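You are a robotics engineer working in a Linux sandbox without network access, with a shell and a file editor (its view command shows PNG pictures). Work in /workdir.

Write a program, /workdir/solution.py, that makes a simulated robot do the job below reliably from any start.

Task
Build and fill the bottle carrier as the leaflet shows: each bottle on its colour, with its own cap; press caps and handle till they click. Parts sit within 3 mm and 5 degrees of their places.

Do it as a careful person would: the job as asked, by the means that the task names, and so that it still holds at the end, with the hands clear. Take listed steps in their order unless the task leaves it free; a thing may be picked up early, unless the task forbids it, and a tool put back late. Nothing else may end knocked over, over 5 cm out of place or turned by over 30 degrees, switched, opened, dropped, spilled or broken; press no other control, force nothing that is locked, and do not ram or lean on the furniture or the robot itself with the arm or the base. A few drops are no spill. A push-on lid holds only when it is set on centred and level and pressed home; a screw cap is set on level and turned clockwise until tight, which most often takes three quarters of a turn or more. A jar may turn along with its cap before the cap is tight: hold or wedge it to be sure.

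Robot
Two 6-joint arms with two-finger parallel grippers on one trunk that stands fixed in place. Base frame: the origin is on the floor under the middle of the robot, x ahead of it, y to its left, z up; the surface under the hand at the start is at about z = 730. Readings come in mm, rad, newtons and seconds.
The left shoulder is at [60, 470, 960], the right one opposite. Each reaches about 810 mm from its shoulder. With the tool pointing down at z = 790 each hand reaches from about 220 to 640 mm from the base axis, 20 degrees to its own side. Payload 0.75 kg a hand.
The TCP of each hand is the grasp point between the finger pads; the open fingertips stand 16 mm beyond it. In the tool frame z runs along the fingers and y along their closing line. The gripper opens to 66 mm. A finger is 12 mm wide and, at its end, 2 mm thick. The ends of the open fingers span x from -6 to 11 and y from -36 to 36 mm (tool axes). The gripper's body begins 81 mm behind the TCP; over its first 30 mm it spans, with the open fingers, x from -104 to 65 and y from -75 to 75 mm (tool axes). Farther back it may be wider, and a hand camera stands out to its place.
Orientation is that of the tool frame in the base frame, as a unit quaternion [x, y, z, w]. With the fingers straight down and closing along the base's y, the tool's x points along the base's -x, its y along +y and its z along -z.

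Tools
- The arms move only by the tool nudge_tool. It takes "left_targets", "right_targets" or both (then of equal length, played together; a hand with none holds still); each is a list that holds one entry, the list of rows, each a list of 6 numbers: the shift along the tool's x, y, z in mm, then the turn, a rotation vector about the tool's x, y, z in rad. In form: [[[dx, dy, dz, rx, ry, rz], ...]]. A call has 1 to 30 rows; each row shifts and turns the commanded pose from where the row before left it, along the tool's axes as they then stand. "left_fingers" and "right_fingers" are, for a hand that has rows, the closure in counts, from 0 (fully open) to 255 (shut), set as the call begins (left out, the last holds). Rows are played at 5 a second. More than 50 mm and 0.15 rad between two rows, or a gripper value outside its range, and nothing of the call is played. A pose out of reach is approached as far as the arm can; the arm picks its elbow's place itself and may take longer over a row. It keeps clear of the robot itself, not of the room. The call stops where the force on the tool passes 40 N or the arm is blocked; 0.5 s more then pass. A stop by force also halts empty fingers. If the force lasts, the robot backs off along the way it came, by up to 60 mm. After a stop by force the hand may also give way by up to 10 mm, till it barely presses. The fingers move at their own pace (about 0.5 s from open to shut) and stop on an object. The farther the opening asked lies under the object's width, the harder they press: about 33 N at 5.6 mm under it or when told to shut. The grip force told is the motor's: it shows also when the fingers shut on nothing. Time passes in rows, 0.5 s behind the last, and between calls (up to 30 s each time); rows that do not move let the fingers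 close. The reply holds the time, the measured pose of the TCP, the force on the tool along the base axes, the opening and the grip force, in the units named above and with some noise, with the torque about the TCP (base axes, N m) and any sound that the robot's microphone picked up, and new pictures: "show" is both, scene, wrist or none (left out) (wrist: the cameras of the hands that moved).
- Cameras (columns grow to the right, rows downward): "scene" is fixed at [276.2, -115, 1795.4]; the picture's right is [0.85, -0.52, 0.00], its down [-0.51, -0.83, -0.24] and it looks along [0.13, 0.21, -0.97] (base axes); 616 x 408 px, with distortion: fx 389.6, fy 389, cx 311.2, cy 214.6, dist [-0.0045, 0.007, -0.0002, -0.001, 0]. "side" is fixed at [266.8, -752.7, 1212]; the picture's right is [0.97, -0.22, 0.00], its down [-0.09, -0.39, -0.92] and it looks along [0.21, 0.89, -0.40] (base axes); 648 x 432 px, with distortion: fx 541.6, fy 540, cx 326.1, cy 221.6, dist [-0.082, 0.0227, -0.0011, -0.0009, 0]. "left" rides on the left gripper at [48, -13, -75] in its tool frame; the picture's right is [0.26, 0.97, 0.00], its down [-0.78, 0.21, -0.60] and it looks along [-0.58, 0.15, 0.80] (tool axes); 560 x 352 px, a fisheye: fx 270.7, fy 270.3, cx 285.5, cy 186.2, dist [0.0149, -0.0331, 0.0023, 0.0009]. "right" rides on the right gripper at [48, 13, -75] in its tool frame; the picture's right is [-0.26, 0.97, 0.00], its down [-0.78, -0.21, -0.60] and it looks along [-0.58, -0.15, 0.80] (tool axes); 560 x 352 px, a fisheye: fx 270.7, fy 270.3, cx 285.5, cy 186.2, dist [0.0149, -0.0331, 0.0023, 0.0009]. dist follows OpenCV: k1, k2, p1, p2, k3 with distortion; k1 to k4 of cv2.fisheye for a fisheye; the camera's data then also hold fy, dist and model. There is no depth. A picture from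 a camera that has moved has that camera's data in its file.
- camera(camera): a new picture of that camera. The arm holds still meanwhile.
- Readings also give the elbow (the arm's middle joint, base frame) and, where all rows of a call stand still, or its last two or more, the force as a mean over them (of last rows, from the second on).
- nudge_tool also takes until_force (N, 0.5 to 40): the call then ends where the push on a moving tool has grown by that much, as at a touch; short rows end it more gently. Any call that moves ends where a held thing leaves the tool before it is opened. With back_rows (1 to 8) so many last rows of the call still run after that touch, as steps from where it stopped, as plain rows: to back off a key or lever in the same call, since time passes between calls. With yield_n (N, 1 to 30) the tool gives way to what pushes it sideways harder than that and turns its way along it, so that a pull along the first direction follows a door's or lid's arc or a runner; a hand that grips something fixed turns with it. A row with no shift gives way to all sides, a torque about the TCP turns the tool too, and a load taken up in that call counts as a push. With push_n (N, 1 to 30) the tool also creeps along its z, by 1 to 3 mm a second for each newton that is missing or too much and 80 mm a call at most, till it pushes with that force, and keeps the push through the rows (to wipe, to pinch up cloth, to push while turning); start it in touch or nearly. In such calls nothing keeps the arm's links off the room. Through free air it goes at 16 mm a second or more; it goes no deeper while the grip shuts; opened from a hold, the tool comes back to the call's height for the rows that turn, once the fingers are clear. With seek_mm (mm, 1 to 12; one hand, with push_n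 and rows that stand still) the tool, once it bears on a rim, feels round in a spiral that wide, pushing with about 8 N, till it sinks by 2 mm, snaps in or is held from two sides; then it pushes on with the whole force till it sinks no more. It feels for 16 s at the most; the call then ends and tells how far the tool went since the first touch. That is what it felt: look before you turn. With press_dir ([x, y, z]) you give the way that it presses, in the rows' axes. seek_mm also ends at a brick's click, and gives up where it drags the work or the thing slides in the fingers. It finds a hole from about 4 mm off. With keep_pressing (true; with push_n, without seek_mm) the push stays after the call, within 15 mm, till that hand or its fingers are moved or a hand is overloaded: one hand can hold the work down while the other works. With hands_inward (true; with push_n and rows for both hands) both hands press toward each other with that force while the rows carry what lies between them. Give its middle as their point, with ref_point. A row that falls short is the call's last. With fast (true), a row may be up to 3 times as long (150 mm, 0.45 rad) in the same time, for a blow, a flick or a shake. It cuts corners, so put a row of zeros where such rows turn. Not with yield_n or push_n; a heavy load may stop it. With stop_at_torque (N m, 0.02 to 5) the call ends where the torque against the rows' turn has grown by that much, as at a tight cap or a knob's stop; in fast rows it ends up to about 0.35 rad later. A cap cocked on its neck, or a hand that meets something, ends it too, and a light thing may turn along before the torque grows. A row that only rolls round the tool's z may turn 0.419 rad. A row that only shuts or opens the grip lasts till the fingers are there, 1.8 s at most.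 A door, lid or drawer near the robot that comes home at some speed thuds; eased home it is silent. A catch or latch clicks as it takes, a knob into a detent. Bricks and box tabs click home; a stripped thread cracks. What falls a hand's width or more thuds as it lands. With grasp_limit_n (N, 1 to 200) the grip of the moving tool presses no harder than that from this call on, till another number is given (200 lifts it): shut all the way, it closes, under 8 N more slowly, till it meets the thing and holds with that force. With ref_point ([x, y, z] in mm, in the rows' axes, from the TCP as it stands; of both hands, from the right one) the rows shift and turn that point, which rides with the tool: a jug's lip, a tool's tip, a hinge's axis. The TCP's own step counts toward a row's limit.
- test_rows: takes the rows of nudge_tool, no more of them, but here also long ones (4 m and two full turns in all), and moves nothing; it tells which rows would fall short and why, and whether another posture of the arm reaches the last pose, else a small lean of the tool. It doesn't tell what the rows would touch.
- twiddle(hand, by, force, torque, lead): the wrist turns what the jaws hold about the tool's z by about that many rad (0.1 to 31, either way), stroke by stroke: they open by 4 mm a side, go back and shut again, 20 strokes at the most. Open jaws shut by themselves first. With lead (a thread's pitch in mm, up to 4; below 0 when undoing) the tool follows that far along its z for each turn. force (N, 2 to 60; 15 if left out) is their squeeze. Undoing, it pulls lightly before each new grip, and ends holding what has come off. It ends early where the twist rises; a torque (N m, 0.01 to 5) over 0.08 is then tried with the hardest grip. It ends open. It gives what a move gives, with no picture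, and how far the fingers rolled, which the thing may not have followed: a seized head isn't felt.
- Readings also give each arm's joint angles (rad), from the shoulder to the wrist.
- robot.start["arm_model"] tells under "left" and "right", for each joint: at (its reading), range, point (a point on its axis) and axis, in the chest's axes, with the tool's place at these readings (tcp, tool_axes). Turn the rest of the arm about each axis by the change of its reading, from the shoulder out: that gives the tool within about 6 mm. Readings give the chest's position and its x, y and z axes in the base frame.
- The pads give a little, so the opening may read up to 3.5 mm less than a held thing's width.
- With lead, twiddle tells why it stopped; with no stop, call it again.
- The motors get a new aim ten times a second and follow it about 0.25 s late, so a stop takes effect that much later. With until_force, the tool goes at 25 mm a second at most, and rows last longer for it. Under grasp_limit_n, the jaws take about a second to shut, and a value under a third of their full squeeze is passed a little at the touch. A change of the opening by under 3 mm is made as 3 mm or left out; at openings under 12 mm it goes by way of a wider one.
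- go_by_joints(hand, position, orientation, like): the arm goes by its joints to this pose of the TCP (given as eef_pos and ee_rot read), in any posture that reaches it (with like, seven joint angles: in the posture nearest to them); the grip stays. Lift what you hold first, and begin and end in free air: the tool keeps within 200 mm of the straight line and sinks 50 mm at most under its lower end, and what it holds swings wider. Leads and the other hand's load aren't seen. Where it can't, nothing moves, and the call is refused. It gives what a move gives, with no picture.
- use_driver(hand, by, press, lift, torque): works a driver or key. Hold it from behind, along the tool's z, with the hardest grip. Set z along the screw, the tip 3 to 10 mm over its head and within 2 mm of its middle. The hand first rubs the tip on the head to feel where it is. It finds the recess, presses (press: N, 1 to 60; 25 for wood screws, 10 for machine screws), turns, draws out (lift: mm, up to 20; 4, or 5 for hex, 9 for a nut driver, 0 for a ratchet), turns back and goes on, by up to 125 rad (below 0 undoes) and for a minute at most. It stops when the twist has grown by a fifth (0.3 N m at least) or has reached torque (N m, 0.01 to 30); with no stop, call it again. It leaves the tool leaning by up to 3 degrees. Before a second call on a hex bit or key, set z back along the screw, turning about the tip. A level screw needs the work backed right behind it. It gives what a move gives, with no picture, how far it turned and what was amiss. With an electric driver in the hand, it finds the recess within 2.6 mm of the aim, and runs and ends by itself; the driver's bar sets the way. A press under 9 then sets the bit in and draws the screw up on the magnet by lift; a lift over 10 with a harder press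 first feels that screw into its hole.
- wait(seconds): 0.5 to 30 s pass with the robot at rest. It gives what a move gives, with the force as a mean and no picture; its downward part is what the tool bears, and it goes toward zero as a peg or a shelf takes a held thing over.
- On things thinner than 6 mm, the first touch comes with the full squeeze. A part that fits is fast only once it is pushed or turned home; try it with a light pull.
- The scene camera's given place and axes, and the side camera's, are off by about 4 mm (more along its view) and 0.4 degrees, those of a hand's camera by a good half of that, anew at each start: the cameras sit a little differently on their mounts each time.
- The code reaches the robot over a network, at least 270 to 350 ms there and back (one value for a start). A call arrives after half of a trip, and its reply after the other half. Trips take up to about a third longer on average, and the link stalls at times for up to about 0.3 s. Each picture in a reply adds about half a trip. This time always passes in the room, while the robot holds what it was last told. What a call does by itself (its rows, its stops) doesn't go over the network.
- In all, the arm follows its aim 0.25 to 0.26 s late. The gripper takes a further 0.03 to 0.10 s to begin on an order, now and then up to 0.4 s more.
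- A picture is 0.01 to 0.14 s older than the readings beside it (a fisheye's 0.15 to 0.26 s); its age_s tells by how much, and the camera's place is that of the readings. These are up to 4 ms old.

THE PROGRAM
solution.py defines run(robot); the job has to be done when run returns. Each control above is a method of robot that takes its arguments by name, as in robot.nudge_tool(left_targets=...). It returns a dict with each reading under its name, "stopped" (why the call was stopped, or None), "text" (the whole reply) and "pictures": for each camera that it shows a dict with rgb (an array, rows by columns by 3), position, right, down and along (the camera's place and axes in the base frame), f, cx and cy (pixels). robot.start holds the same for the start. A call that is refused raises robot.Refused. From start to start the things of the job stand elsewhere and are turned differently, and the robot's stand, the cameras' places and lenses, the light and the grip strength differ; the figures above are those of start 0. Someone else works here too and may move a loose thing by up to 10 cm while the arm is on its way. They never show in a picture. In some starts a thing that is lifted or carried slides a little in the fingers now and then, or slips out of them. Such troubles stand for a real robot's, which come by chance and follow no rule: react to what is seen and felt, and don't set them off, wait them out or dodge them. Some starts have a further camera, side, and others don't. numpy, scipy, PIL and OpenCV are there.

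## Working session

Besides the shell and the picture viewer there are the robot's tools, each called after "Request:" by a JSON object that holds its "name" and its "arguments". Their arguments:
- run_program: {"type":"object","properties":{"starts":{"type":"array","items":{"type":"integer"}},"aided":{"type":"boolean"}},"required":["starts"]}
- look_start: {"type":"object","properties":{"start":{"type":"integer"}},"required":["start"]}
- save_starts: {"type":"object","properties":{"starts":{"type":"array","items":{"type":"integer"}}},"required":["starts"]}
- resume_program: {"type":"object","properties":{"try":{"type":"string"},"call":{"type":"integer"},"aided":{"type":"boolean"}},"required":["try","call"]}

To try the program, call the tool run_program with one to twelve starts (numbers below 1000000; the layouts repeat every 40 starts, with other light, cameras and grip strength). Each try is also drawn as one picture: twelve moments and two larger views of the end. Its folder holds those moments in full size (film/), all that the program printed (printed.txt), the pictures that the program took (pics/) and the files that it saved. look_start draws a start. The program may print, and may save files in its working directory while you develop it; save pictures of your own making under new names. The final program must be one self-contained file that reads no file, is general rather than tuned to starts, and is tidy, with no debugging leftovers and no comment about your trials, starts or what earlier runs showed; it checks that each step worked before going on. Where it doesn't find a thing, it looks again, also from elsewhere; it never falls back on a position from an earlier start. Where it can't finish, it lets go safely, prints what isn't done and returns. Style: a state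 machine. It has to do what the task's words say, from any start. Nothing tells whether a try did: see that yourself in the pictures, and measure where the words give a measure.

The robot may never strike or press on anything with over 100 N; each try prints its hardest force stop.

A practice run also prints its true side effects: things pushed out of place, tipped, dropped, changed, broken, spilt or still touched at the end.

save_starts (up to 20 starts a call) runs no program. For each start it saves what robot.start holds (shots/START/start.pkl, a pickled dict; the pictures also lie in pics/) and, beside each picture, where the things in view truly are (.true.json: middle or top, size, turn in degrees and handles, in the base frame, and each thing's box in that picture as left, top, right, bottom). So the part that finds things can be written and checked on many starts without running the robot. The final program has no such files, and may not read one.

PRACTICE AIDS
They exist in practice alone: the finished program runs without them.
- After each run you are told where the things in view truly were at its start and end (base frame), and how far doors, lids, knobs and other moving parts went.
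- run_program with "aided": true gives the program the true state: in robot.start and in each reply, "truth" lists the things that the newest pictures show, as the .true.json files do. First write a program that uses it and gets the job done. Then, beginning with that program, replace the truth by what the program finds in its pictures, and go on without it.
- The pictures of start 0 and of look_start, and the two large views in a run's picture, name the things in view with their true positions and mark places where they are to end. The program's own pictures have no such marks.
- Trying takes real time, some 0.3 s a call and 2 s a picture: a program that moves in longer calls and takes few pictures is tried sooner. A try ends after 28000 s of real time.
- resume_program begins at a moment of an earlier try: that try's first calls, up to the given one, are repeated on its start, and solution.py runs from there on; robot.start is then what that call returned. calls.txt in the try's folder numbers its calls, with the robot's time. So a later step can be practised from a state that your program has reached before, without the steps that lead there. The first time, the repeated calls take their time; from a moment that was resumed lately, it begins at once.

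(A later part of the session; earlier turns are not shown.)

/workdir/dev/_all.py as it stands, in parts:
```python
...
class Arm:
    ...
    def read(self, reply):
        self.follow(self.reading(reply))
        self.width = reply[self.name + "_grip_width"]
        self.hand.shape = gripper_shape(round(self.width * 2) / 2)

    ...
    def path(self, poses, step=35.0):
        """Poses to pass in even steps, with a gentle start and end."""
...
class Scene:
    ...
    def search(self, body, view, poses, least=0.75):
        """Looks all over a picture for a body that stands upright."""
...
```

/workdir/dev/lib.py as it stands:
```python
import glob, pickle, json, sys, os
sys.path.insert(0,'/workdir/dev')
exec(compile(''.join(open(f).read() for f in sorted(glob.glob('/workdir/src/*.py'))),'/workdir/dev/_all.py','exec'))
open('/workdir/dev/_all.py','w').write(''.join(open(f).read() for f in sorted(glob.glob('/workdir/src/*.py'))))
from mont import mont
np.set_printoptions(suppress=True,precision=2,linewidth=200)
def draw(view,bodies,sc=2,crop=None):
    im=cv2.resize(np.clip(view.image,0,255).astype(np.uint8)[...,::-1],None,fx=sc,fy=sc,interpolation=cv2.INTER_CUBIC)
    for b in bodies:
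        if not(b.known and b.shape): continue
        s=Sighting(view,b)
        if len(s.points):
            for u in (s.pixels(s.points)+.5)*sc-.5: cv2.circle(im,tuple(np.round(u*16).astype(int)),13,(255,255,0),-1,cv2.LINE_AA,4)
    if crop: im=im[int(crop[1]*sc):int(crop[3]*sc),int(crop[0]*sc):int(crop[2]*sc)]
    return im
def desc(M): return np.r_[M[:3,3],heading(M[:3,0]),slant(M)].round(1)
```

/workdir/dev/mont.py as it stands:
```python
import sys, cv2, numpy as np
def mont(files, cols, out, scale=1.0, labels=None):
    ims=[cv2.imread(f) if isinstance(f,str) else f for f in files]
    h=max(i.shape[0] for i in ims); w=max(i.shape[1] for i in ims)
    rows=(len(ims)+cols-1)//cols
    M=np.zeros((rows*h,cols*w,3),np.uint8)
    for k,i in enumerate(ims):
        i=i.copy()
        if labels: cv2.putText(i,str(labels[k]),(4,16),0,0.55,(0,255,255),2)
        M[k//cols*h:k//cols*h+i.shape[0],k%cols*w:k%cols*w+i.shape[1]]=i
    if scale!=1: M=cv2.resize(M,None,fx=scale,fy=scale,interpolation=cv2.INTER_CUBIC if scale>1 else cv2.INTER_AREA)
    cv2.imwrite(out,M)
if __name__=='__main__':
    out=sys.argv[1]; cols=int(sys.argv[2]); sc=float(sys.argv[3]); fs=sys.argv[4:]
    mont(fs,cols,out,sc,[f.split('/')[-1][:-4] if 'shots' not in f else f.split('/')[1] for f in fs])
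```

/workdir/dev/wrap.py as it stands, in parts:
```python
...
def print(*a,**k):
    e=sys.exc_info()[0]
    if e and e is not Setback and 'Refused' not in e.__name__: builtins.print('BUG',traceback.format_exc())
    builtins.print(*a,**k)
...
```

```bash
cd /workdir; cat dev/wrap.py dev/ck.py; ls runs/042_start66 runs/042_start66/ck | head -40; cat runs/042_start66/printed.txt | tail -60 | cut -c1-220
```

```text
# ======== practice wrapper (not part of the final program)
import pickle, sys, os, time, io, traceback
np.set_printoptions(suppress=True,precision=1,linewidth=200)
RESUME=None; UNTIL=None; EXP=None; DROP=None
#OPTIONS
class Proxy:
    def __init__(s,robot):
        s.r=robot; s.start=robot.start; s.Refused=robot.Refused; s.log=[('start',{},robot.start)]; s.n=0; s.t=0
    def __getattr__(s,name):
        def f(**k):
            s.n+=1
            try: r=getattr(s.r,name)(**k)
            except s.Refused as e: print('   REFUSED',name,e); s.log.append((name,k,e)); raise
            s.log.append((name,k,r)); s.t=r.get('time_s',s.t); s.last=r
            x=[l for l in r['text'].split('\n') if l and not l.startswith(('left_','right_','chest','time_s','left j','right j','stops so far'))] if name!='camera' else ''
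            if x: print('   TXT',s.n,x)
            return r
        return f
import builtins
def print(*a,**k):
    e=sys.exc_info()[0]
    if e and e is not Setback and 'Refused' not in e.__name__: builtins.print('BUG',traceback.format_exc())
    builtins.print(*a,**k)
def _d(M): return np.r_[M[:3,3],heading(M[:3,0]),slant(M)]
def _e(M): return unscrew(M)*[1,1,1,57.3,57.3,57.3]
PX=None; VIEWS=[]
_obs=Belief.observe
def _observe(self,body,views,least=0.45):
    b=body.pose().copy(); q=_obs(self,body,views,least)
    if q is not None: print(f'      obs {body.name} {"+".join(v.tag for v in views)} q={q:.2f}{"" if q>=least else " REJ"}',_e(inv(b)@body.pose()) if q>=least else '')
    return q
Belief.observe=_observe
def _flush():
    os.makedirs('ov',exist_ok=True)
    while VIEWS:
        v=VIEWS.pop(); im=cv2.resize(np.clip(v.image,0,255).astype(np.uint8)[...,::-1],None,fx=1.5,fy=1.5,interpolation=cv2.INTER_CUBIC)
        for b in v.camera.belief.solids():
            if b.name in('room','forearm'): continue
            s=Sighting(v,b)
            if len(s.points):
                for u in (s.pixels(s.points)+.5)*1.5-.5: cv2.circle(im,tuple(np.round(u*16).astype(int)),11,(255,255,0),-1,cv2.LINE_AA,4)
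        cv2.imwrite(f'ov/{v.tag}.jpg',im,[1,88])
_vi=View.__init__
def _vinit(self,p,c):
    _vi(self,p,c); self.tag=f'{PX.n:04d}{c.name[0]}'
    if OVERLAY and PX.n: VIEWS.append(self)
View.__init__=_vinit
OVERLAY=globals().get('OVERLAY',True)
_pl=Arm.play
JOB=None; DROPPED=[]; RNG=None
def _play(self,rows,**o):
    _flush(); p=JOB and JOB.part
    if DROP and not o and JOB.state=='carry' and p.arm is self and p.held() and len(rows)>5 and p not in DROPPED:
        DROPPED.append(p)
        if DROP(p,RNG):
            k=int(RNG.integers(1,max(2,int(.7*len(rows))))); _pl(self,rows[:k]); print('EMULATED DROP',p.name,self.pose()[:3,3].round(),k,len(rows))
            _pl(self,rows[k:k+2],**{self.name+'_fingers':int(max(0,(66-p.width-8)/.259))}); _pl(self,[[0.]*6]*2); self.call('wait',seconds=1); _pl(self,[[0.]*6]*2,**{self.name+'_fingers':255})
            print('   TRUTH',[(t['name'],t['centre'],t.get('tilt')) for t in PX.last.get('truth') or [] if all(w in t['name'] for w in p.name.split())])
            JOB.setbacks=0; self.anchor(); raise Setback('emulated slip')
    _pl(self,rows,**o)
    if o: print(f'   {PX.n} {self.name[0]} fingers',o.get(self.name+'_fingers'),'w',self.width,'F',PX.last[self.name+'_gripper_force'])
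Arm.play=_play
_mv=Arm.drive
def _drive(self,*poses,**k):
    _flush(); _mv(self,*poses,**k); P=self.pose(); T=poses[-1]; held=[b for b in self.belief.bodies if b.parent is self.hand and isinstance(b,Part)]
    print(f'   {PX.n} {self.name[0]} t{PX.t:.0f} to',T[:3,3].round(),'err',self.miss(),f'{gap(P,T)[1]:.1f}d F',np.array(PX.last[self.name+'_force']).round(),k.get('push') or '',*[('part',b.error()[:3,3]) [1] for b in held if b.home.known and norm(b.error()[:2,3])<20])
Arm.drive=_drive
class _P(pickle.Pickler):
    def persistent_id(s,o):
        if isinstance(o,Proxy): return 'robot'
        if type(o).__name__=='method': return 'robot'
        if isinstance(o,type) and o.__name__ in globals() and globals()[o.__name__] is o: return 'class:'+o.__name__
class _U(pickle.Unpickler):
    def persistent_load(s,i): return PX if i=='robot' else globals()[i[6:]]
def _load(path):
    old,n=_U(open(path,'rb')).load(); job=Job(PX); PX.n=n
    keep=[i for i,b in enumerate(old.belief.bodies) if b.name!='scene']; ix=np.concatenate([np.arange(6*i,6*i+6) for i in keep]); old.belief.cov=old.belief.cov[np.ix_(ix,ix)]; old.belief.bodies=[old.belief.bodies[i] for i in keep]
    m={id(a):b for a,b in zip(old.belief.bodies,job.belief.bodies)}; m.update({id(a):b for a,b in zip(old.arms,job.arms)})
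    tr=lambda v: m.get(id(v),v)
    job.belief.cov=old.belief.cov; job.belief.random=old.belief.random
    for a,b in [*zip(old.belief.bodies,job.belief.bodies),*zip(old.arms,job.arms),(old,job)]:
        for k,v in vars(a).items():
            if k in('belief','robot','seat','holds','picks','origin','rim','eye','limbs','span','scene','hear') or k=='shape' or (k=='opening' and not isinstance(b,Arm)) or (a is old and isinstance(v,list) and k not in('log',)) : continue
            setattr(b,k,tr(v))
    for a in job.arms: a.hand.shape=gripper_shape(round(a.width*2)/2)
    return job
def run(robot):
    global PX,JOB,RNG
    real=sys.stdout; sys.stdout=open('out.txt','w',buffering=1); PX=Proxy(robot); t0=time.time(); job=None
    try:
        global RESUME
        if isinstance(RESUME,list):
            def when(p):
                n=os.path.basename(p)[:4].lstrip('0'); return [float(l.split('t=')[1].split()[0]) for l in open(os.path.dirname(p)+'/../out.txt') if l.startswith(f'== {n} ')][0]
            RESUME=min(RESUME,key=lambda p:abs(when(p)-robot.start['time_s']))
        if RESUME:
            PX.start=pickle.load(open(os.path.dirname(RESUME)+'/start.pkl','rb')); job=_load(RESUME)
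        else: job=Job(PX)
        JOB=job; RNG=np.random.default_rng(int(PX.start['pictures']['left']['rgb'].sum())+PX.n)
        os.makedirs('ck',exist_ok=True); pickle.dump(PX.start,open('ck/start.pkl','wb'))
        if EXP: EXP(job); job.state=None
        while job.state:
            _flush(); name=job.part.name if job.part else ''
            print(f'== {PX.n} {job.state} {name} t={PX.t:.0f} real={time.time()-t0:.0f} cpu={time.process_time():.0f}')
            if UNTIL and eval(UNTIL): break
            if job.state in ('locate','grasp','abandon'): _P(open(f'ck/{PX.n:04d}_{job.state}.pkl','wb')).dump((job,PX.n))
            if job.state=='check': p=job.part; print('CHECK',p.name,p.seated(),p.clicked,_e(p.error()),_e(p.home.error())[:3] if isinstance(p,Cap) else '')
            job.step()
        _flush()
    except Exception: traceback.print_exc(file=sys.stdout); traceback.print_exc(file=real)
    finally:
        pickle.dump(PX.log,open('log.pkl','wb'))
        if job:
            for b in job.belief.solids(): print('END',b.name,_d(b.pose()))
            for a in job.arms: print('END',a.name,np.degrees(a.linkage.local),a.linkage.parent.local[:3,3]-a.shoulder)
        sys.stdout=real
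"""load a checkpoint offline"""
from lib import *
import __main__
def ckload(path):
    st=pickle.load(open(os.path.dirname(path)+'/start.pkl','rb'))
    class Rb: start=st; Refused=KeyError
    import lib
    class U(pickle.Unpickler):
        def persistent_load(s,i): return Rb if i=='robot' else getattr(lib,i[6:])
    return U(open(path,'rb')).load()[0]
class Refused(Exception): pass
__main__.Refused=Refused
def calls(run):
    """{call number: (name,args,reply)}"""
    L=pickle.load(open(run+'/log.pkl','rb')); first=int([l for l in open(run+'/out.txt') if l.startswith('==')][0].split()[1])
    return {first+i:x for i,x in enumerate(L) if i}
def pic_view(job,C,n,mounts={}):
    name=C[n][1]['camera']; a=getattr(job,name); p=C[n][2]['pictures'][name]; st=job.left.robot.start
    m=inv(shift(*a.shoulder)@a.reading(st))@camera_pose(st['pictures'][name])
    a.linkage.angles=a.linkage.solve(shift(*-a.shoulder)@camera_pose(p)@inv(m))
    return View(p,a.camera)
def fresh(j):
    """today's shapes for an old checkpoint"""
    n=Job(j.left.robot)
    for a,b in zip(j.belief.bodies,n.belief.bodies):
        if 'hand' in a.name.split(): a.shape=gripper_shape(round(getattr(j,a.name.split()[0]).width*2)/2)
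        else: a.shape=b.shape
    return j

SKIP=('belief','robot','seat','holds','picks','rim','eye','limbs','span','scene','hear','shape','origin')
def renew(old):
    job=Job(old.left.robot); m={id(a):b for a,b in zip(old.belief.bodies,job.belief.bodies)}; m.update({id(a):b for a,b in zip(old.arms,job.arms)})
    job.belief.cov=old.belief.cov
    for a,b in [*zip(old.belief.bodies,job.belief.bodies),*zip(old.arms,job.arms),(old,job)]:
        for k,v in vars(a).items():
            if k in SKIP or (a is old and isinstance(v,list)) or (k=='opening' and not isinstance(b,Arm)): continue
            setattr(b,k,m.get(id(v),v))
    for a in job.arms: a.hand.shape=gripper_shape(round(a.width*2)/2)
    for p in job.parts:
        if p.goal is None: p.goal=p.seat
    return job

def file_view(job,path):
    """a picture that a clean run saved"""
    p=json.load(open(path[:-4]+'.json')); p['rgb']=cv2.imread(path)[...,::-1].copy()
    for k in('position','right','down','along'): p[k]=np.array(p[k])
    a=getattr(job,path[:-4].split('_')[-1]); a.follow(shift(*-a.shoulder)@camera_pose(p)@inv(a.mount))
    return View(p,a.camera)
runs/042_start66:
calls.txt
ck
film
film.png
log.pkl
out.txt
ov
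pics
printed.txt
solution.py

runs/042_start66/ck:
0085_grasp.pkl
0119_grasp.pkl
0153_grasp.pkl
0186_grasp.pkl
0224_grasp.pkl
0254_grasp.pkl
0284_grasp.pkl
0310_grasp.pkl
0341_grasp.pkl
0358_grasp.pkl
0384_grasp.pkl
0409_grasp.pkl
0452_grasp.pkl
0503_grasp.pkl
0542_grasp.pkl
0584_grasp.pkl
0623_grasp.pkl
0672_grasp.pkl
start.pkl
```

```bash
cd /workdir; sed -n '/== 672 grasp/,$p' runs/042_start66/out.txt | grep -v "^END" | cut -c1-190 | head -90; ls runs | tail -80 | tr '\n' ' '
```

```text
== 672 grasp handle t=1224 real=1216 cpu=91
   674 r fingers 61 w 50.5 F 0.0
   675 r t1232 to [ 604. -179.  958.] err [-0.9 -0.5 -1.9] 0.5d F [-6. -5. -1.] 
      obs handle 0676r q=0.86 [-0.6  1.4  0.2 -0.8  0.4  0.2]
   677 r t1235 to [ 624. -185.  908.] err [-1.6  2.9 -0.8] 0.5d F [-4. -2.  0.] 
      obs handle 0678r q=0.82 [-0.1 -0.4  0.  -0.2  0.1  0.1]
   679 r t1237 to [ 630. -187.  887.] err [ 0.1 -0.2 -1.1] 0.2d F [-6. -5.  1.] 
   680 r fingers 254 w 15.5 F 33.1
   681 r t1240 to [ 631. -187.  931.] err [-1.5  0.9 -4.4] 0.6d F [ 1.  1. -4.] 
== 681 carry handle t=1240 real=1226 cpu=91
   682 r t1247 to [302.  20. 960.] err [-1.5 -1.7 -2.9] 0.5d F [0. 0. 1.]  [-2.2  2.5 53.2]
   684 l t1256 to [ 403.   87. 1022.] err [ 1.1  0.7 -2.1] 0.7d F [-6.  4. -2.] 
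      obs blue bottle 0686l q=0.88 [-0.3  0.   0.   0.  -0.   0. ]
      obs orange bottle 0686l q=0.89 [-0.1  0.1  0.   0.  -0.  -0. ]
      obs green bottle 0686l q=0.95 [-0.  0.  0.  0. -0.  0.]
      obs red bottle 0686l q=0.84 [ 0.  -0.1  0.  -0.   0.   0. ]
      obs orange bottle 0687r q=0.80 [-0.3  0.1  0.   0.   0.  -0. ]
      obs blue bottle 0687r q=0.88 [ 0.1 -0.1 -0.  -0.   0.  -0. ]
      obs yellow bottle 0687r q=1.00 [ 0.1 -0.3 -0.  -0.  -0.   0. ]
      obs short divider 0687r q=0.87 [-0.1  0.  -0.   0.   0.   0.1]
      obs carrier 0686l+0687r q=0.94 [-0.1 -0.  -0.   0.   0.  -0. ]
      obs handle 0686l+0687r q=0.90 [ 0.7 -0.6  0.1 -0.  -0.3 -0.2]
   688 r t1260 to [302.  21. 942.] err [-0.8  0.4 -2.6] 0.5d F [0. 1. 1.]  [-0.1  1.5 35.5]
      obs blue bottle 0689l q=0.90 [-0.1  0.1  0.   0.  -0.   0. ]
      obs orange bottle 0689l q=0.91 [-0. -0.  0. -0.  0. -0.]
      obs green bottle 0689l q=0.94 [ 0.  0.  0.  0. -0.  0.]
      obs red bottle 0689l q=0.85 [ 0.  -0.1  0.  -0.   0.   0. ]
      obs orange bottle 0690r q=0.83 [-0.2 -0.1 -0.  -0.   0.   0. ]
      obs blue bottle 0690r q=0.88 [ 0.1 -0.1 -0.  -0.   0.  -0. ]
      obs yellow bottle 0690r q=0.93 [ 0.1 -0.2 -0.  -0.   0.   0. ]
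      obs short divider 0690r q=0.91 [-0.   0.   0.   0.   0.   0.1]
      obs carrier 0689l+0690r q=0.95 [-0.1  0.  -0.   0.   0.   0. ]
      obs handle 0689l+0690r q=0.89 [-0.4 -0.3 -0.1 -0.2  0.1  0.2]
== 690 insert handle t=1260 real=1251 cpu=94
   691 r t1263 to [302.  21. 936.] err [-0.2 -0.1 -3.3] 0.6d F [0. 2. 2.]  [-0.6  1.1 28.7]
   692 r t1264 to [302.  21. 936.] err [ 0.3 -0.9 -6.6] 0.6d F [-0.  3. -0.]  [-2.   0.3 25.5]
   693 r t1266 to [302.  21. 936.] err [ 0.3 -1.  -6.7] 0.6d F [-1. -2. -0.]  [-2.1  0.3 25.4]
   694 r t1267 to [302.  21. 936.] err [ 1.3  1.1 -6.3] 0.3d F [-0.  2. -0.]  [ 1.9 -1.3 25.7]
   695 r t1268 to [302.  21. 936.] err [ 0.5 -0.1 -6.9] 0.1d F [2. 2. 0.]  [-0.3 -0.5 25.1]
   696 r t1269 to [302.  21. 931.] err [ 0.3  0.8 -3.5] 0.3d F [0. 0. 0.]  [ 0.7  0.3 23.6]
   697 r t1270 to [302.  21. 927.] err [-0.6  0.3 -4.1] 0.4d F [-0.  2.  1.]  [ 0.3  1.7 19. ]
   698 r t1271 to [302.  21. 922.] err [-0.   0.2 -3. ] 0.4d F [0. 3. 1.]  [ 0.2  1.  15.1]
   699 r t1272 to [302.  21. 916.] err [ 0.1  0.4 -2.4] 0.4d F [-0.  1.  2.]  [0.9 0.8 9.7]
   700 r t1273 to [302.  21. 910.] err [ 0.4  0.1 -3.2] 0.2d F [1. 1. 1.]  [ 0.4 -0.2  2.8]
   701 r t1274 to [302.  21. 905.] err [ 0.7  0.1 -1. ] 0.3d F [-1.  1.  4.]  [ 0.7 -0.5  0. ]
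== 701 release handle t=1274 real=1267 cpu=94
   702 r fingers 135 w 31.4 F 0.0
   703 r t1278 to [303.  21. 963.] err [-3.6  1.3  1.1] 0.6d F [ 1. -0. -2.] 
      obs blue bottle 0704l q=0.88 [-0.1  0.1  0.   0.  -0.   0. ]
      obs orange bottle 0704l q=0.91 [-0.  0.  0.  0.  0. -0.]
      obs green bottle 0704l q=0.94 [-0.  0.  0.  0. -0.  0.]
      obs red bottle 0704l q=0.88 [-0. -0. -0. -0. -0.  0.]
      obs orange bottle 0705r q=0.80 [-0.2  0.1  0.   0.   0.  -0. ]
      obs blue bottle 0705r q=1.00 [ 0.  -0.1 -0.  -0.   0.  -0. ]
      obs yellow bottle 0705r q=1.00 [ 0.  -0.3 -0.   0.  -0.   0. ]
      obs carrier 0704l+0705r q=0.98 [ 0.1  0.  -0.   0.  -0.  -0.1]
      obs handle 0704l+0705r q=0.90 [ 0.3 -0.4  1.   0.1 -0.5 -0.2]
      obs handle 0704l+0705r q=0.92 [ 0.1 -0.1  1.  -0.2 -0.3 -0.2]
== 705 check handle t=1278 real=1273 cpu=95
CHECK handle True False [ 0.1 -0.1  1.   0.1  0.2 -0.2] 
== 705 press handle t=1278 real=1273 cpu=95
   706 r fingers 100 w 40.5 F 0.0
   707 r t1286 to [305.  22. 954.] err [0.1 0.3 0.2] 0.1d F [-4. -8. -3.] 
   708 r t1288 to [305.  22. 936.] err [-0.5  1.1  0.8] 0.5d F [5. 8. 2.] 
   709 r t1289 to [305.  22. 936.] err [ 0.6 -2.8 -1.1] 0.8d F [ 2.  3. -0.] 
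   710 r t1290 to [305.  22. 936.] err [ 0.1  0.8 -1.8] 0.5d F [ 4.  7. -0.] 
   711 r t1291 to [305.  22. 928.] err [-0.2  1.2  0.8] 0.8d F [3. 8. 2.] 
   712 r t1292 to [305.  22. 928.] err [-0.2  1.   1.1] 0.8d F [1. 4. 0.] 4
   713 r t1293 to [305.  22. 928.] err [-0.2  0.8  1.1] 0.8d F [ 0. -0.  2.] 8
   714 r t1294 to [305.  22. 928.] err [-0.6 -0.4  1.2] 0.8d F [-1. -2.  5.] 12
   715 r t1296 to [305.  22. 928.] err [-0.5 -0.3  1.1] 0.8d F [-0. -0.  7.] 16
   716 r t1296 to [305.  22. 928.] err [-0.5 -0.8  0.7] 0.8d F [ 2.  5. 15.] 20
   TXT 717 ['heard: snap']
   717 r t1298 to [305.  22. 928.] err [-0.2  0.1  0.2] 0.9d F [ 4.  8. 19.] 24
   718 r t1299 to [305.  22. 928.] err [-0.4  0.6  4.8] 0.9d F [-3. -5. -1.] 
   719 r t1301 to [303.  18. 988.] err [-2.3  1.9  0.7] 0.2d F [ 0.  0. -3.] 
      obs blue bottle 0720l q=0.91 [ 0.   0.1  0.   0.  -0.  -0. ]
      obs orange bottle 0720l q=0.88 [ 0.1 -0.   0.  -0.   0.   0. ]
      obs green bottle 0720l q=0.95 [-0.   0.1  0.   0.  -0.   0. ]
      obs red bottle 0720l q=0.91 [ 0.  -0.1 -0.  -0.  -0.   0. ]
      obs yellow bottle 0721r q=0.96 [ 0.   0.1  0.   0.   0.  -0. ]
      obs red bottle 0721r q=0.73 [ 0.2 -0.3  0.  -0.  -0.   0. ]
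      obs short divider 0721r q=0.92 [-0.   0.1  0.  -0.   0.  -0. ]
      obs short divider 0721r q=0.79 [-0.  0.  0. -0.  0. -0.]
      obs carrier 0720l+0721r q=0.85 [ 0.  -0.1 -0.   0.   0.  -0. ]
== 721 check handle t=1301 real=1294 cpu=96
CHECK handle True True [ 0. -0.  0. -0. -0. -0.] 
== 721 choose handle t=1301 real=1294 cpu=96
== 721 inspect handle t=1301 real=1294 cpu=96
   723 r t1313 to [ 300. -330. 1000.] err [ 1.5 -1.7 -0.4] 0.3d F [-0.  0.  2.] 
032_start16 032_start17 032_start18 032_start19 032_start20 032_start21 033_start13 034_start15 035_start22 035_start23 035_start24 035_start26 035_start27 035_start29 035_start30 035_start32 035_start35 035_start36 036_start1 036_start23 036_start25 036_start28 036_start29 036_start31 036_start33 036_start34 036_start37 036_start38 036_start4 036_start8 037_start52 037_start53 037_start54 037_start55 037_start56 037_start57 037_start58 037_start59 037_start60 037_start61 037_start62 037_start63 038_start59 038_start62 039_start1 039_start102 039_start12 039_start15 039_start16 039_start19 039_start2 039_start23 039_start25 039_start28 039_start31 039_start62 040_start10 040_start12 040_start14 040_start16 040_start2 040_start20 040_start24 040_start3 040_start5 040_start62 041_start64 041_start65 041_start66 041_start67 041_start68 041_start69 041_start70 041_start71 041_start72 041_start73 041_start74 041_start75 042_start65 042_start66 
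```

```bash
cd /workdir; cat src/b_shapes.py | sed -n 130,304p
```

```text
def field(x, y, z, count):
    return [(a, b, z) for a in np.linspace(*x, count[0]) for b in np.linspace(*y, count[1])]


FLOOR, WALL_TOP, WALL_X, WALL_Y, WALL = 7.2, 49.7, 94.0, 64.0, 7.6
DOTS = {colour: (64.0 * (i % 3 - 1), 33.0 if i < 3 else -33.0) for i, colour in enumerate(COLOURS)}
GROOVES, SOCKET_X = (-32, 32), 110.5


def carrier_shape():
    """The origin is under the middle of the dots, x is the long way and the plate's holder is at -y."""
    shape = Shape()
    x, y = WALL_X + WALL, WALL_Y + WALL
    for z in (FLOOR, WALL_TOP):
        shape.loop(rectangle((-WALL_X, WALL_X), (-WALL_Y, WALL_Y), z), 6)
    for z in (0, WALL_TOP):
        shape.loop(rectangle((-x, x), (-y, y), z), 6)
    for corner in rectangle((-x, x), (-y, y), 0):
        shape.line(corner, corner + [0, 0, WALL_TOP])
    for colour, dot in DOTS.items():
        shape.ring((*dot, FLOOR), 16.9)
        shape.patch(colour, circle((*dot, FLOOR), 9, 5), 1 / 6)
        shape.patch(colour, circle((*dot, FLOOR), 25, 6), -1 / 9)
    shape.patch("wood", field((-32, 32), (-33, 33), FLOOR, (2, 3)), 0.2)
    shape.box((-x, -y, 0), (x, y, FLOOR))
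    shape.box((-28, -81, 7), (28, -y, 37))
    for side in (-1, 1):
        shape.box((-x, side * WALL_Y, 0), (x, side * y, WALL_TOP))
        shape.box((side * WALL_X, -y, 0), (side * x, y, WALL_TOP))
        shape.ring((side * SOCKET_X, 0, 50), 9, 16)
        shape.barrel(side * SOCKET_X, 0, [(15, 9), (50, 9)])
    return shape


def board_shape(length, thickness, height, slots=(), slot_span=(0, 0)):
    """The origin is the middle of the lower edge."""
    shape = Shape()
    x, y = (-length / 2, length / 2), (-thickness / 2, thickness / 2)
    for z in (0, height):
        shape.loop(rectangle(x, y, z), 4)
    for corner in rectangle(x, y, 0):
        shape.line(corner, corner + [0, 0, height], 3)
    for slot in slots:
        shape.edges = shape.edges[(abs(shape.edges[:, 0] - slot) > 7) | (abs(shape.edges[:, 2] - slot_span[0]) > 30)]
        for side, face in product((-3, 3), y):
            shape.line((slot + side, face, slot_span[0]), (slot + side, face, slot_span[1]), 4)
    shape.box((x[0], y[0], 0), (x[1], y[1], height))
    return shape


def plate_shape():
    """Both faces show a dot below the name."""
    shape = board_shape(50, 4, 58)
    for face in (-2, 2):
        shape.dot((0, face, 22.2), 8.4)
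    shape.patch("orange", circle((0, 22.2, 0), 4, 4)[:, [0, 2, 1]], 0.6)
    shape.patch("orange", circle((0, 22.2, 0), 17, 6)[:, [0, 2, 1]], -0.6)
    return shape


BOTTLE = ((0, 25.0), (78, 25.05), (83, 24.0), (88, 21.4), (96, 16.4))
NECK_RADIUS, BOTTLE_TOP = 13.5, 106.0


def bottle_shape(colour):
    shape = Shape(colour)
    for (low, low_radius), (high, high_radius) in pairwise(BOTTLE):
        shape.tube((0, 0, low), (0, 0, high), low_radius, high_radius, 4)
    shape.tube((0, 0, 97), (0, 0, BOTTLE_TOP - 2), NECK_RADIUS, NECK_RADIUS, 2.5)
    shape.ring((0, 0, 0), 25, 32)
    shape.ring((0, 0, BOTTLE[-1][0]), BOTTLE[-1][1], 16)
    shape.ring((0, 0, BOTTLE_TOP), 12.4, 24, rounded=True)
    shape.ring((0, 0, BOTTLE_TOP), 11, 28)
    shape.barrel(0, 0, BOTTLE)
    shape.barrel(0, 0, [(95, NECK_RADIUS), (BOTTLE_TOP - 2, NECK_RADIUS), (BOTTLE_TOP - 0.2, 12.4)])
    inside = [circle((0, 0, z), radius, 6) for z, radius in ((25, 18), (50, 18), (78, 18), (98, 10))]
    shape.patch(colour, np.vstack(inside), 1)
    shape.patch(colour, np.r_[circle((0, 0, 115), 45, 8), circle((0, 0, -5), 45, 8)], -0.8)
    return shape


CAP_RADIUS, CAP_TOP = 17.3, 15.5


def cap_shape(colour):
    shape = Shape(colour)
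    shape.ring((0, 0, CAP_TOP - 0.1), 16.7, 40, rounded=True)
    shape.ring((0, 0, 0), CAP_RADIUS - 0.2, 32)
    shape.tube((0, 0, 0), (0, 0, CAP_TOP - 1), CAP_RADIUS, CAP_RADIUS, 3)
    shape.barrel(0, 0, [(0, CAP_RADIUS), (CAP_TOP - 2, CAP_RADIUS), (CAP_TOP - 0.1, 16.7)])
    shape.patch(colour, np.r_[circle((0, 0, CAP_TOP), 12, 8), circle((0, 0, 5), 12, 8)], 1)
    shape.patch(colour, circle((0, 0, 8), 30, 12), -1)
    return shape


HANDLE_HEIGHT = 148.0


def handle_shape():
    """The origin is midway between the ends of the legs."""
    shape = Shape()
    rod, bend, grip = 3.7, 27.0, 9.4
    arc = np.radians(np.linspace(0, 90, 5))
    for side in (-1, 1):
        knee = np.c_[side * (SOCKET_X - bend + bend * np.cos(arc)), 0 * arc, HANDLE_HEIGHT - bend + bend * np.sin(arc)]
        for a, b in pairwise([(side * SOCKET_X, 0, 0), *knee, (side * 50, 0, HANDLE_HEIGHT)]):
            shape.tube(a, b, rod, rod)
            shape.solid([np.add(end, corner) for end in (a, b) for corner in np.r_[np.eye(3), -np.eye(3)] * rod])
    shape.tube((-46, 0, HANDLE_HEIGHT), (46, 0, HANDLE_HEIGHT), grip, grip, 4)
    shape.solid([(x, u, HANDLE_HEIGHT + v) for x in (-50, 50) for u, v, _ in circle((0, 0, 0), grip, 8)])
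    shape.patch("wood", field((-40, 40), (0, 0), HANDLE_HEIGHT, (7, 1)), 0.3)
    return shape


TRAY_FLOOR, TRAY_RIM = 6.0, 13.8
KIT_CLIPS = (0, 0), (-45, -55), (-45, -110), (78, -85), (0, 54.5)  # for the dividers, the plate and the handle


def tray_shape(x, y, colour=None):
    shape = Shape(colour)
    shape.loop(rectangle(x, y, TRAY_RIM), 6)
    corner_gap = norm(shape.edges[:, None, :3] - rectangle(x, y, TRAY_RIM), axis=2).min(1)
    shape.edges = shape.edges[corner_gap > 12]
    shape.box((x[0] + 3, y[0] + 3, 0), (x[1] - 3, y[1] - 3, TRAY_FLOOR - 2.5))
    for end, inward in ((0, 4), (1, -4)):
        shape.box((x[end], y[0], 4), (x[end] + inward, y[1], TRAY_RIM))
        shape.box((x[0], y[end], 4), (x[1], y[end] + inward, TRAY_RIM))
    return shape


def kit_shape():
    """The blue tray. The origin is under the middle of the long divider."""
    shape = tray_shape((-128.5, 128.5), (-144, 82.5), "blue")
    shape.patch("blue", field((-115, 115), (-132, 70), TRAY_FLOOR, (7, 7)), 1)
    shape.patch("blue", np.r_[field((-145, 145), (-135, 75), TRAY_FLOOR, (2, 6)),
                              field((-120, 120), (-160, 100), TRAY_FLOOR, (6, 2))], -1)
    for side in (-1, 1):
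        shape.barrel(side * SOCKET_X, 54.5, [(5, 9), (31, 9)])
    return shape


def room_shape():
    """The table, the robot's own stand and shoulders, and the leaflet that leans beyond the work."""
    shape = Shape()
    shape.box((-500, -1000, TABLE - 300), (1000, 1000, TABLE - 2.5))
    shape.box((-500, -700, TABLE - 1), (178, 700, 833))
    for y in (-470, 470):
        shape.box((-10, y - 70, 833), (130, y + 70, 1020))
    shape.solid([(x, y, z) for y in (-700, 700) for x, z in ((712, TABLE), (1000, TABLE), (860, TABLE + 300))])
    shape.skin = shape.skin[:1]
    return shape


@lru_cache(maxsize=None)
def gripper_shape(width, closing=0.0):
    """The hand in the tool frame, with the finger edges that its own camera sees. The fingers fill all that they
    pass in closing by so much."""
    shape = Shape()
    for side in (-1, 1):
        def finger(x, y, z):
            return x, side * (width / 2 + y), z
        shape.line(finger(-2.6, 0.15, 15), finger(-19.6, 4.95, -31), 3)
        shape.line(finger(7.8, 3.75, 15), finger(14, 17.25, -16), 3)
        shape.line(finger(-1.6, 0.15, 16.9), finger(6.8, 0.15, 16.9), 1.5)
        shape.tube(finger(19.25, 17, -48.15), finger(19.25, 25, -48.15), 7.4, 7.4, 2)
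        sections = ((16.9, -2, 7.4, 0, 2.5), (-33, -20.4, 17.3, 5.2, 24.5), (-72, -30, 17, 7, 27))
        shape.solid([finger(x, y, z) for z, x0, x1, y0, y1 in sections
                     for x, y in product((x0, x1), (y0 - closing / 2, y1))])
        shape.solid([finger(19.25 + u, y, -48.15 + v) for u, v, _ in circle((0, 0, 0), 7.4, 8) for y in (6, 27)])
    shape.box((-22, -76, -97), (22, 76, -72))
    shape.box((-118, -26, -136), (-40, 26, -92))
    shape.box((-40, -35, -215), (35, 35, -97))
    shape.box((22, -24, -90), (63, 24, -68))
    return shape
```

```bash
cd /workdir; cat > dev/hstat.py <<'E'
import glob,re,os
for d in sorted(glob.glob('runs/0[34]*')):
    f=d+'/out.txt'
    if not os.path.exists(f): continue
    L=open(f).read().split('\n'); st=None; q=[]; ins=0; car=0; last=''; post=''; hs=[]; chk=[]; tilt=''
    for l in L:
        if l.startswith('=='):
            w=l.split(); st=(w[2],w[3]) if len(w)>3 else None
            if st==('insert','handle'): ins+=1
            if st==('carry','handle'): car+=1
        elif st==('carry','handle'):
            m=re.search(r'obs handle \S+ q=(\S+)',l)
            if m: q.append(m[1])
            m=re.search(r'\d+ l t\d+ to (\[.*?\])',l)
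            if m: post=m[1]
            m=re.search(r'\d+ r t\d+ to (\[.*?\])',l)
            if m: tilt=m[1]
        elif st==('insert','handle') and ' to [' in l:
            hs.append(l.split('[')[-1].rstrip(']').split()[-1])
        if l.startswith('CHECK handle'): chk.append(l.split()[2][0]+l.split()[3][0])
    if car: print(d[5:],'car',car,'ins',ins,'q',' '.join(q[:6]),'post',post,'hand',tilt,'h',' '.join(hs[:14]),''.join(chk))
E
python dev/hstat.py | cut -c1-220
```

```text
031_start40 car 1 ins 1 q 0.81 0.83 post [ 412.   98. 1020.] hand [312.  34. 941.] h 31.2 32. 25.1 23.2 18.5 12.3 6.3 1.7 TFTT
031_start41 car 1 ins 1 q 0.91 0.89 post [ 416.   96. 1020.] hand [315.  36. 942.] h 29.9 28.7 26.7 22. 17.5 11.6 5.2 0.8 TFTT
031_start42 car 1 ins 1 q 0.88 0.89 post [404. 119. 992.] hand [284.  36. 939.] h 32.5 23.5 20.8 17.6 12. 6. 1.7 TFTT
031_start43 car 1 ins 1 q 0.82 0.87 post [ 412.   97. 1022.] hand [312.  32. 942.] h 30.2 29.7 27.8 26.2 27.3 26. 26.2 24.5 20.3 17.1 11.1 4.9 1.4 TFTT
031_start44 car 1 ins 1 q 0.90 0.93 post [ 410.   92. 1023.] hand [309.  29. 942.] h 32.4 31.1 27.1 23.1 18.7 12.2 6.3 1.7 TFTT
031_start45 car 1 ins 1 q 0.92 0.95 post [ 289.  220. 1010.] hand [310.  22. 941.] h 32.7 27. 23. 19.4 13. 6.1 1.8 TFTT
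031_start46 car 1 ins 2 q 0.86 0.83 post [397. 142. 989.] hand [313.  26. 942.] h 29.2 27. 26.5 25.3 26.1 25.7 23.4 37.9 33.6 31.6 30.9 29.3 28.5 24.7 TFTT
031_start47 car 1 ins 1 q 0.82 0.80 post [404. 137. 988.] hand [322.  22. 939.] h 30.5 29. 27.9 28. 28. 27.6 24.1 19.2 16.2 10.8 5.3 1.6 TFTT
031_start48 car 1 ins 1 q 0.91 0.90 post [ 276.  185. 1012.] hand [302. -18. 940.] h 32.2 26.8 23.9 20.1 12.2 6.1 1.8 TFTT
031_start49 car 1 ins 1 q 0.85 0.88 post [394. 133. 990.] hand [310.  15. 942.] h 30.5 28.3 28.9 27.9 26. 26.9 24.9 20.1 15.7 10.2 5. 1.6 TFTT
031_start50 car 1 ins 1 q 0.92 0.95 post [ 296.  223. 1011.] hand [317.  27. 938.] h 32.6 31.7 31. 31. 24.7 23.1 18.8 12.1 6.5 1.2 TFTT
031_start51 car 1 ins 1 q 0.78 0.74 0.74 0.81 post [391.  75. 967.] hand [312.  31. 941.] h 30.1 29.2 25.5 22.7 16.8 11.4 5.5 0.7 TFTT
032_start12 car 1 ins 1 q 0.86 0.83 post [399. 119. 989.] hand [316.  -4. 939.] h 31.8 30.4 28.1 29.3 27.8 28.3 26.5 22.8 16.5 11. 5.1 1.9 TFTT
032_start13 car 1 ins 0 q  post  hand  h  
032_start14 car 2 ins 1 q 0.90 0.93 post [312.  27. 943.] hand [ 359. -170. 1012.] h 33.1 32.3 30.9 29.7 26.4 23.8 18.8 12.5 6.6 2.2 TFTT
032_start15 car 1 ins 0 q  post  hand  h  
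032_start16 car 1 ins 1 q 0.78 0.80 0.78 0.84 post [398. 146. 989.] hand [314.  28. 942.] h 29.8 26.7 26.5 26.4 26.3 23.7 19.6 16.2 10.9 5.1 0.6 TFTT
032_start17 car 1 ins 0 q  post  hand  h  
032_start18 car 2 ins 1 q 0.82 0.89 post [313.  29. 941.] hand [ 361. -170. 1011.] h 28.7 28.5 28.3 28.3 28.3 28.1 27.8 25.8 22. 17.6 12.2 6.5 2.9 FFTT
032_start19 car 1 ins 0 q  post  hand  h  
032_start20 car 1 ins 1 q 0.85 0.81 post [391.  80. 965.] hand [312.  31. 941.] h 30. 30.3 30.9 26.7 22.8 19.1 11.4 5.5 1. TFTT
032_start21 car 2 ins 1 q 0.90 0.87 post [319.  28. 943.] hand [ 366. -165. 1012.] h 35.5 30.1 26. 21.4 17.4 10.8 5. 1.3 TFTT
033_start13 car 1 ins 1 q 0.92 0.93 post [ 300.  225. 1016.] hand [318.  26. 942.] h 30.2 29.4 28.5 26.9 26.7 25.6 21.2 16.5 11.3 4.8 1. TFTT
034_start15 car 1 ins 1 q 0.82 0.86 post [310.  21. 945.] hand [ 396. -100.  989.] h 30.4 29.7 25.5 21.7 16.4 10.3 3.9 1.1 TFTT
036_start1 car 2 ins 1 q 0.89 0.87 post [313.  31. 944.] hand [ 292. -170. 1010.] h 34.8 32.4 31.7 24.8 21.4 15.6 8.8 3.6 -0.5 TFTT
036_start23 car 2 ins 1 q 0.89 0.86 post [313.  19. 941.] hand [ 294. -177. 1014.] h 29.3 26.6 22.9 18.1 11.5 5.7 2. TFTT
036_start25 car 2 ins 1 q 0.93 0.89 post [314.  25. 944.] hand [ 362. -164. 1013.] h 32. 30.7 29. 31.1 29.5 30.5 29. 25.5 22.3 17.2 11.6 5.8 2.1 TFTT
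036_start28 car 2 ins 1 q 0.81 0.83 post [316.   4. 943.] hand [ 399. -120.  990.] h 28.7 29. 29.4 30.2 29.5 30. 29.7 28. 21.5 18.1 12.5 5.9 1.3 TFTT
036_start31 car 2 ins 1 q 0.61 0.52 0.59 0.69 0.69 0.48 post [ 291.  195. 1012.] hand [313.  -3. 942.] h 31.3 27.1 23.2 18.4 11.8 6. 0.8 
036_start33 car 2 ins 1 q 0.82 0.81 post [312.  17. 943.] hand [ 396. -104.  990.] h 31.1 31. 31.2 25.3 22.8 17.4 11.3 5.3 0.4 TFTT
036_start34 car 2 ins 1 q 0.89 0.80 post [312.  31. 942.] hand [ 358. -169. 1010.] h 32.6 32.1 32.5 32.8 33.2 33.4 26.9 21.8 17.3 11.9 5.6 1.8 TFTT
036_start37 car 1 ins 1 q 0.82 0.80 post [394. 139. 987.] hand [310.  24. 942.] h 31.6 30.7 25.7 22.6 17.6 11.7 4.9 0.8 TFTT
036_start4 car 1 ins 0 q  post  hand  h  
036_start8 car 2 ins 1 q 0.85 0.89 post [304. -12. 943.] hand [ 352. -204. 1011.] h 32. 26.2 22.9 18.7 12. 5.9 1.7 TFTT
040_start10 car 1 ins 3 q 0.93 0.92 post [ 283.  226. 1014.] hand [308.  28. 938.] h 31.2 31.7 25.9 25.4 34.8 31.2 26.7 25.3 24. 23.2 38.1 31.5 31.6 31.7 FFTT
040_start12 car 1 ins 1 q 0.81 0.84 post [400. 120. 989.] hand [317.   0. 941.] h 31.1 31.2 30.8 31.1 25.2 22.4 17.2 11. 5. 1.5 TFTT
040_start14 car 1 ins 2 q 0.94 0.95 post [ 298.  218. 1013.] hand [321.  19. 941.] h 29.7 29.9 30.2 30.2 29.6 29.5 25.3 35.5 32.1 31.4 31.4 25.3 22. 16.6 TFTT
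040_start2 car 1 ins 1 q 0.91 0.88 post [ 395.   98. 1022.] hand [295.  29. 939.] h 33.8 31.4 28.4 24.2 19.7 13.6 7. 2.3 TFTT
040_start3 car 1 ins 4 q 0.84 0.86 post [ 416.   97. 1022.] hand [316.  30. 942.] h 30.7 31.5 30.1 31.4 31.2 30.2 30.5 26.9 25.7 35.9 31.2 31.9 32.3 31.7 TFTT
040_start5 car 1 ins 1 q 0.87 0.91 post [ 289.  209. 1014.] hand [313.   8. 940.] h 27.1 27.3 27.2 26.3 19.5 17.1 11.1 5.5 1.5 TFTT
040_start62 car 1 ins 2 q 0.95 0.97 post [ 290.  225. 1011.] hand [310.  26. 942.] h 30.5 30.6 26.2 26.2 35.9 31.7 24.9 22.7 17.7 11.3 5.4 3.5 1.5 1.5 TFTT
042_start66 car 1 ins 1 q 0.90 0.89 post [ 403.   87. 1022.] hand [302.  21. 942.] h 28.7 25.5 25.4 25.7 25.1 23.6 19. 15.1 9.7 2.8 0. TFTT
```

```bash
cd /workdir/dev; ls ../runs/041_start66/pics | sed -n '/^69/,/^74/p' | grep png | tr '\n' ' '; sed -n 1,130p ../src/b_shapes.py; cat lib.py
```

```text
698_left.png 699_right.png 703_left.png 706_right.png 710_right.png 712_right.png 722_left.png 724_right.png 726_left.png 727_right.png 766_left.png 767_right.png 776_left.png 777_right.png 781_left.png 782_right.png 787_left.png 788_right.png 793_right.png 794_left.png 801_right.png 802_left.png 807_right.png 808_left.png 811_left.png 815_right.png 822_left.png 826_left.png 827_right.png 831_left.png 832_right.png 837_left.png 842_left.png 843_right.png 847_left.png 848_right.png 853_left.png 854_right.png 858_left.png 863_left.png 864_right.png 868_left.png 869_right.png 874_left.png 875_right.png 878_left.png 880_left.png 882_left.png 885_left.png 886_right.png 891_left.png 892_right.png 896_left.png 897_right.png 901_left.png 902_right.png 907_left.png 908_right.png 912_left.png 913_right.png 916_right.png 918_right.png 920_right.png 924_left.png 926_left.png 928_left.png 933_right.png 934_left.png 938_right.png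 939_left.png 944_right.png 945_left.png 949_right.png 951_right.png 953_right.png 

# ---------------------------------------------------------------------------------------------------- shapes

def circle(centre, radius, count):
    angles = (np.arange(count) + 0.5) * 2 * np.pi / count
    return np.asarray(centre, float) + radius * np.c_[np.cos(angles), np.sin(angles), 0 * angles]


def along(a, b, step, trim=1.5):
    """Points on a line, as fractions of it."""
    length = norm(np.subtract(b, a))
    count = max(2, round(length / step))
    trim = min(trim / length, 0.25)
    return trim + (np.arange(count)[:, None] + 0.5) / count * (1 - 2 * trim)


class Shape:
    """What a thing shows in a picture (edges, outlines of round parts, colours) and the convex solids it fills."""

    def __init__(self, colour=None):
        self.colour = colour
        self.edges = np.zeros((0, 9))
        self.prints = np.zeros((0, 9))
        self.tubes = np.zeros((0, 8))
        self.planes = np.zeros((0, 4))
        self.starts = []
        self.skin = np.zeros((0, 3))
        self.patches = []

    def line(self, a, b, step=5.0):
        run = np.subtract(b, a, dtype=float)
        points = a + along(a, b, step) * run
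        self.edges = np.r_[self.edges, np.c_[points, np.tile(unit(run), (len(points), 1)), 0 * points]]

    def loop(self, corners, step=5.0):
        for a, b in zip(corners, np.roll(corners, 1, 0)):
            self.line(a, b, step)

    def ring(self, centre, radius, count=24, rounded=False):
        """A circular edge. A rounded one shows only where it is the outline."""
        points = circle(centre, radius, count)
        outward = (points - centre) / radius
        self.edges = np.r_[self.edges, np.c_[points, np.cross([0, 0, 1], outward), rounded * outward]]

    def dot(self, centre, radius):
        """A circle printed on a face that looks along y. It does not show from the side."""
        outward = circle((0, 0, 0), 1, 20)[:, [0, 2, 1]]
        facing = np.tile((0, np.sign(centre[1]), 0), (len(outward), 1))
        self.prints = np.r_[self.prints, np.c_[centre + radius * outward, np.cross(facing, outward), facing]]

    def tube(self, a, b, radius_a, radius_b, step=5.0):
        run = np.subtract(b, a, dtype=float)
        t = along(a, b, step, 0.5)
        rows = np.c_[a + t * run, np.tile(unit(run), (len(t), 1)), radius_a + t * (radius_b - radius_a),
                     0 * t + (radius_b - radius_a) / norm(run)]
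        self.tubes = np.r_[self.tubes, rows]

    def solid(self, corners):
        corners = np.asarray(corners, float)
        hull = ConvexHull(corners)
        self.starts.append(len(self.planes))
        self.planes = np.r_[self.planes, np.unique(hull.equations.round(4), axis=0)]
        pairs = {tuple(sorted(pair)) for face in hull.simplices for pair in zip(face, np.roll(face, 1))}
        skin = [corners]
        for a, b in corners[np.array(sorted(pairs))]:
            skin.append(np.linspace(a, b, min(int(norm(b - a) / 14), 20) + 2)[1:-1])
        skin = np.vstack(skin)
        self.skin = np.r_[self.skin, skin[np.unique(np.round(skin / 4), axis=0, return_index=True)[1]]]

    def box(self, low, high):
        self.solid(list(product(*zip(low, high))))

    def barrel(self, x, y, profile):
        self.solid(np.vstack([circle((x, y, z), radius, 12) for z, radius in profile]))

    def patch(self, colour, points, weight):
        """Points that show the colour, or with a negative weight points that should not."""
        self.patches.append((colour, np.asarray(points, float), weight))

    def sketch(self, eyes, count):
        """About so many points on the edges, hidden or not, and their directions, for each of many eyes."""
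        stride = max(1, (len(self.edges) + 2 * len(self.tubes)) // count)
        edges, tubes = self.edges[::stride, :6].astype(np.float32), self.tubes[::stride].astype(np.float32)
        sideways = unit(np.cross(tubes[:, 3:6], eyes[:, None] - tubes[:, :3]))
        flanks = np.concatenate([tubes[:, 6:7] * sideways, tubes[:, 7:] * sideways], 2)
        rows = [np.broadcast_to(edges, (len(eyes), *edges.shape)), tubes[:, :6] + flanks, tubes[:, :6] - flanks]
        return np.split(np.concatenate(rows, 1), 2, 2)

    def outline(self, eye):
        """Points on the edges as seen from the eye, and the edges' directions there."""
        centre, axis, radius, slope = self.tubes[:, :3], self.tubes[:, 3:6], self.tubes[:, 6:7], self.tubes[:, 7:]
        rise = ((eye - centre) * axis).sum(1, keepdims=True)
        toward = eye - centre - rise * axis
        cosine = (radius + slope * rise) / (norm(toward, axis=1, keepdims=True) + 1e-9)
        seen = abs(cosine[:, 0]) < 0.9
        sideways = np.cross(axis, unit(toward)) * np.sqrt(np.maximum(1 - cosine ** 2, 0))
        sights = eye - self.edges[:, :3]
        edges = self.edges[(sights * self.edges[:, 6:]).sum(1) * sights[:, 2] <= 0]
        prints = self.prints[(unit(eye - self.prints[:, :3]) * self.prints[:, 6:]).sum(1) > 0.4]
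        points, directions = [edges[:, :3], prints[:, :3]], [edges[:, 3:6], prints[:, 3:6]]
        for side in (-1, 1):
            outward = cosine * unit(toward) + side * sideways
            points.append((centre + radius * outward)[seen])
            directions.append(unit(axis + slope * outward)[seen])
        return np.vstack(points), np.vstack(directions)

    def hides(self, eye, points, margin):
        """Which points lie behind the solids, grown by the margin."""
        at_eye = self.planes[:, :3] @ eye + self.planes[:, 3] - margin
        change = (points - eye) @ self.planes[:, :3].T + 1e-9
        crossing = -at_eye / change
        enter = np.maximum.reduceat(np.where(change < 0, crossing, 0), self.starts, axis=1)
        leave = np.minimum.reduceat(np.where(change > 0, crossing, 1), self.starts, axis=1)
        return ((enter < np.minimum(leave, 1)) & (enter > 0)).any(1)

    def bounds(self):
        middle = (self.skin.min(0) + self.skin.max(0)) / 2
        return middle, norm(self.skin - middle, axis=1).max()

    def distance(self, points):
        """A lower bound of each point's distance from the solids."""
        heights = points @ self.planes[:, :3].T + self.planes[:, 3]
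        return np.maximum.reduceat(heights, self.starts, axis=-1).min(-1)


def rectangle(x, y, z):
    return np.array([(x[0], y[0], z), (x[1], y[0], z), (x[1], y[1], z), (x[0], y[1], z)], float)


import glob, pickle, json, sys, os
sys.path.insert(0,'/workdir/dev')
exec(compile(''.join(open(f).read() for f in sorted(glob.glob('/workdir/src/*.py'))),'/workdir/dev/_all.py','exec'))
open('/workdir/dev/_all.py','w').write(''.join(open(f).read() for f in sorted(glob.glob('/workdir/src/*.py'))))
from mont import mont
np.set_printoptions(suppress=True,precision=2,linewidth=200)
def draw(view,bodies,sc=2,crop=None):
    im=cv2.resize(np.clip(view.image,0,255).astype(np.uint8)[...,::-1],None,fx=sc,fy=sc,interpolation=cv2.INTER_CUBIC)
    for b in bodies:
        if not(b.known and b.shape): continue
        s=Sighting(view,b)
        if len(s.points):
            for u in (s.pixels(s.points)+.5)*sc-.5: cv2.circle(im,tuple(np.round(u*16).astype(int)),13,(255,255,0),-1,cv2.LINE_AA,4)
    if crop: im=im[int(crop[1]*sc):int(crop[3]*sc),int(crop[0]*sc):int(crop[2]*sc)]
    return im
def desc(M): return np.r_[M[:3,3],heading(M[:3,0]),slant(M)].round(1)
```

```bash
cd /workdir; P=runs/041_start66/pics; python dev/mont.py /tmp/m.png 2 1.6 $P/710_right.png $P/712_right.png $P/722_left.png $P/724_right.png $P/726_left.png $P/727_right.png
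```

```text
(no output)
```

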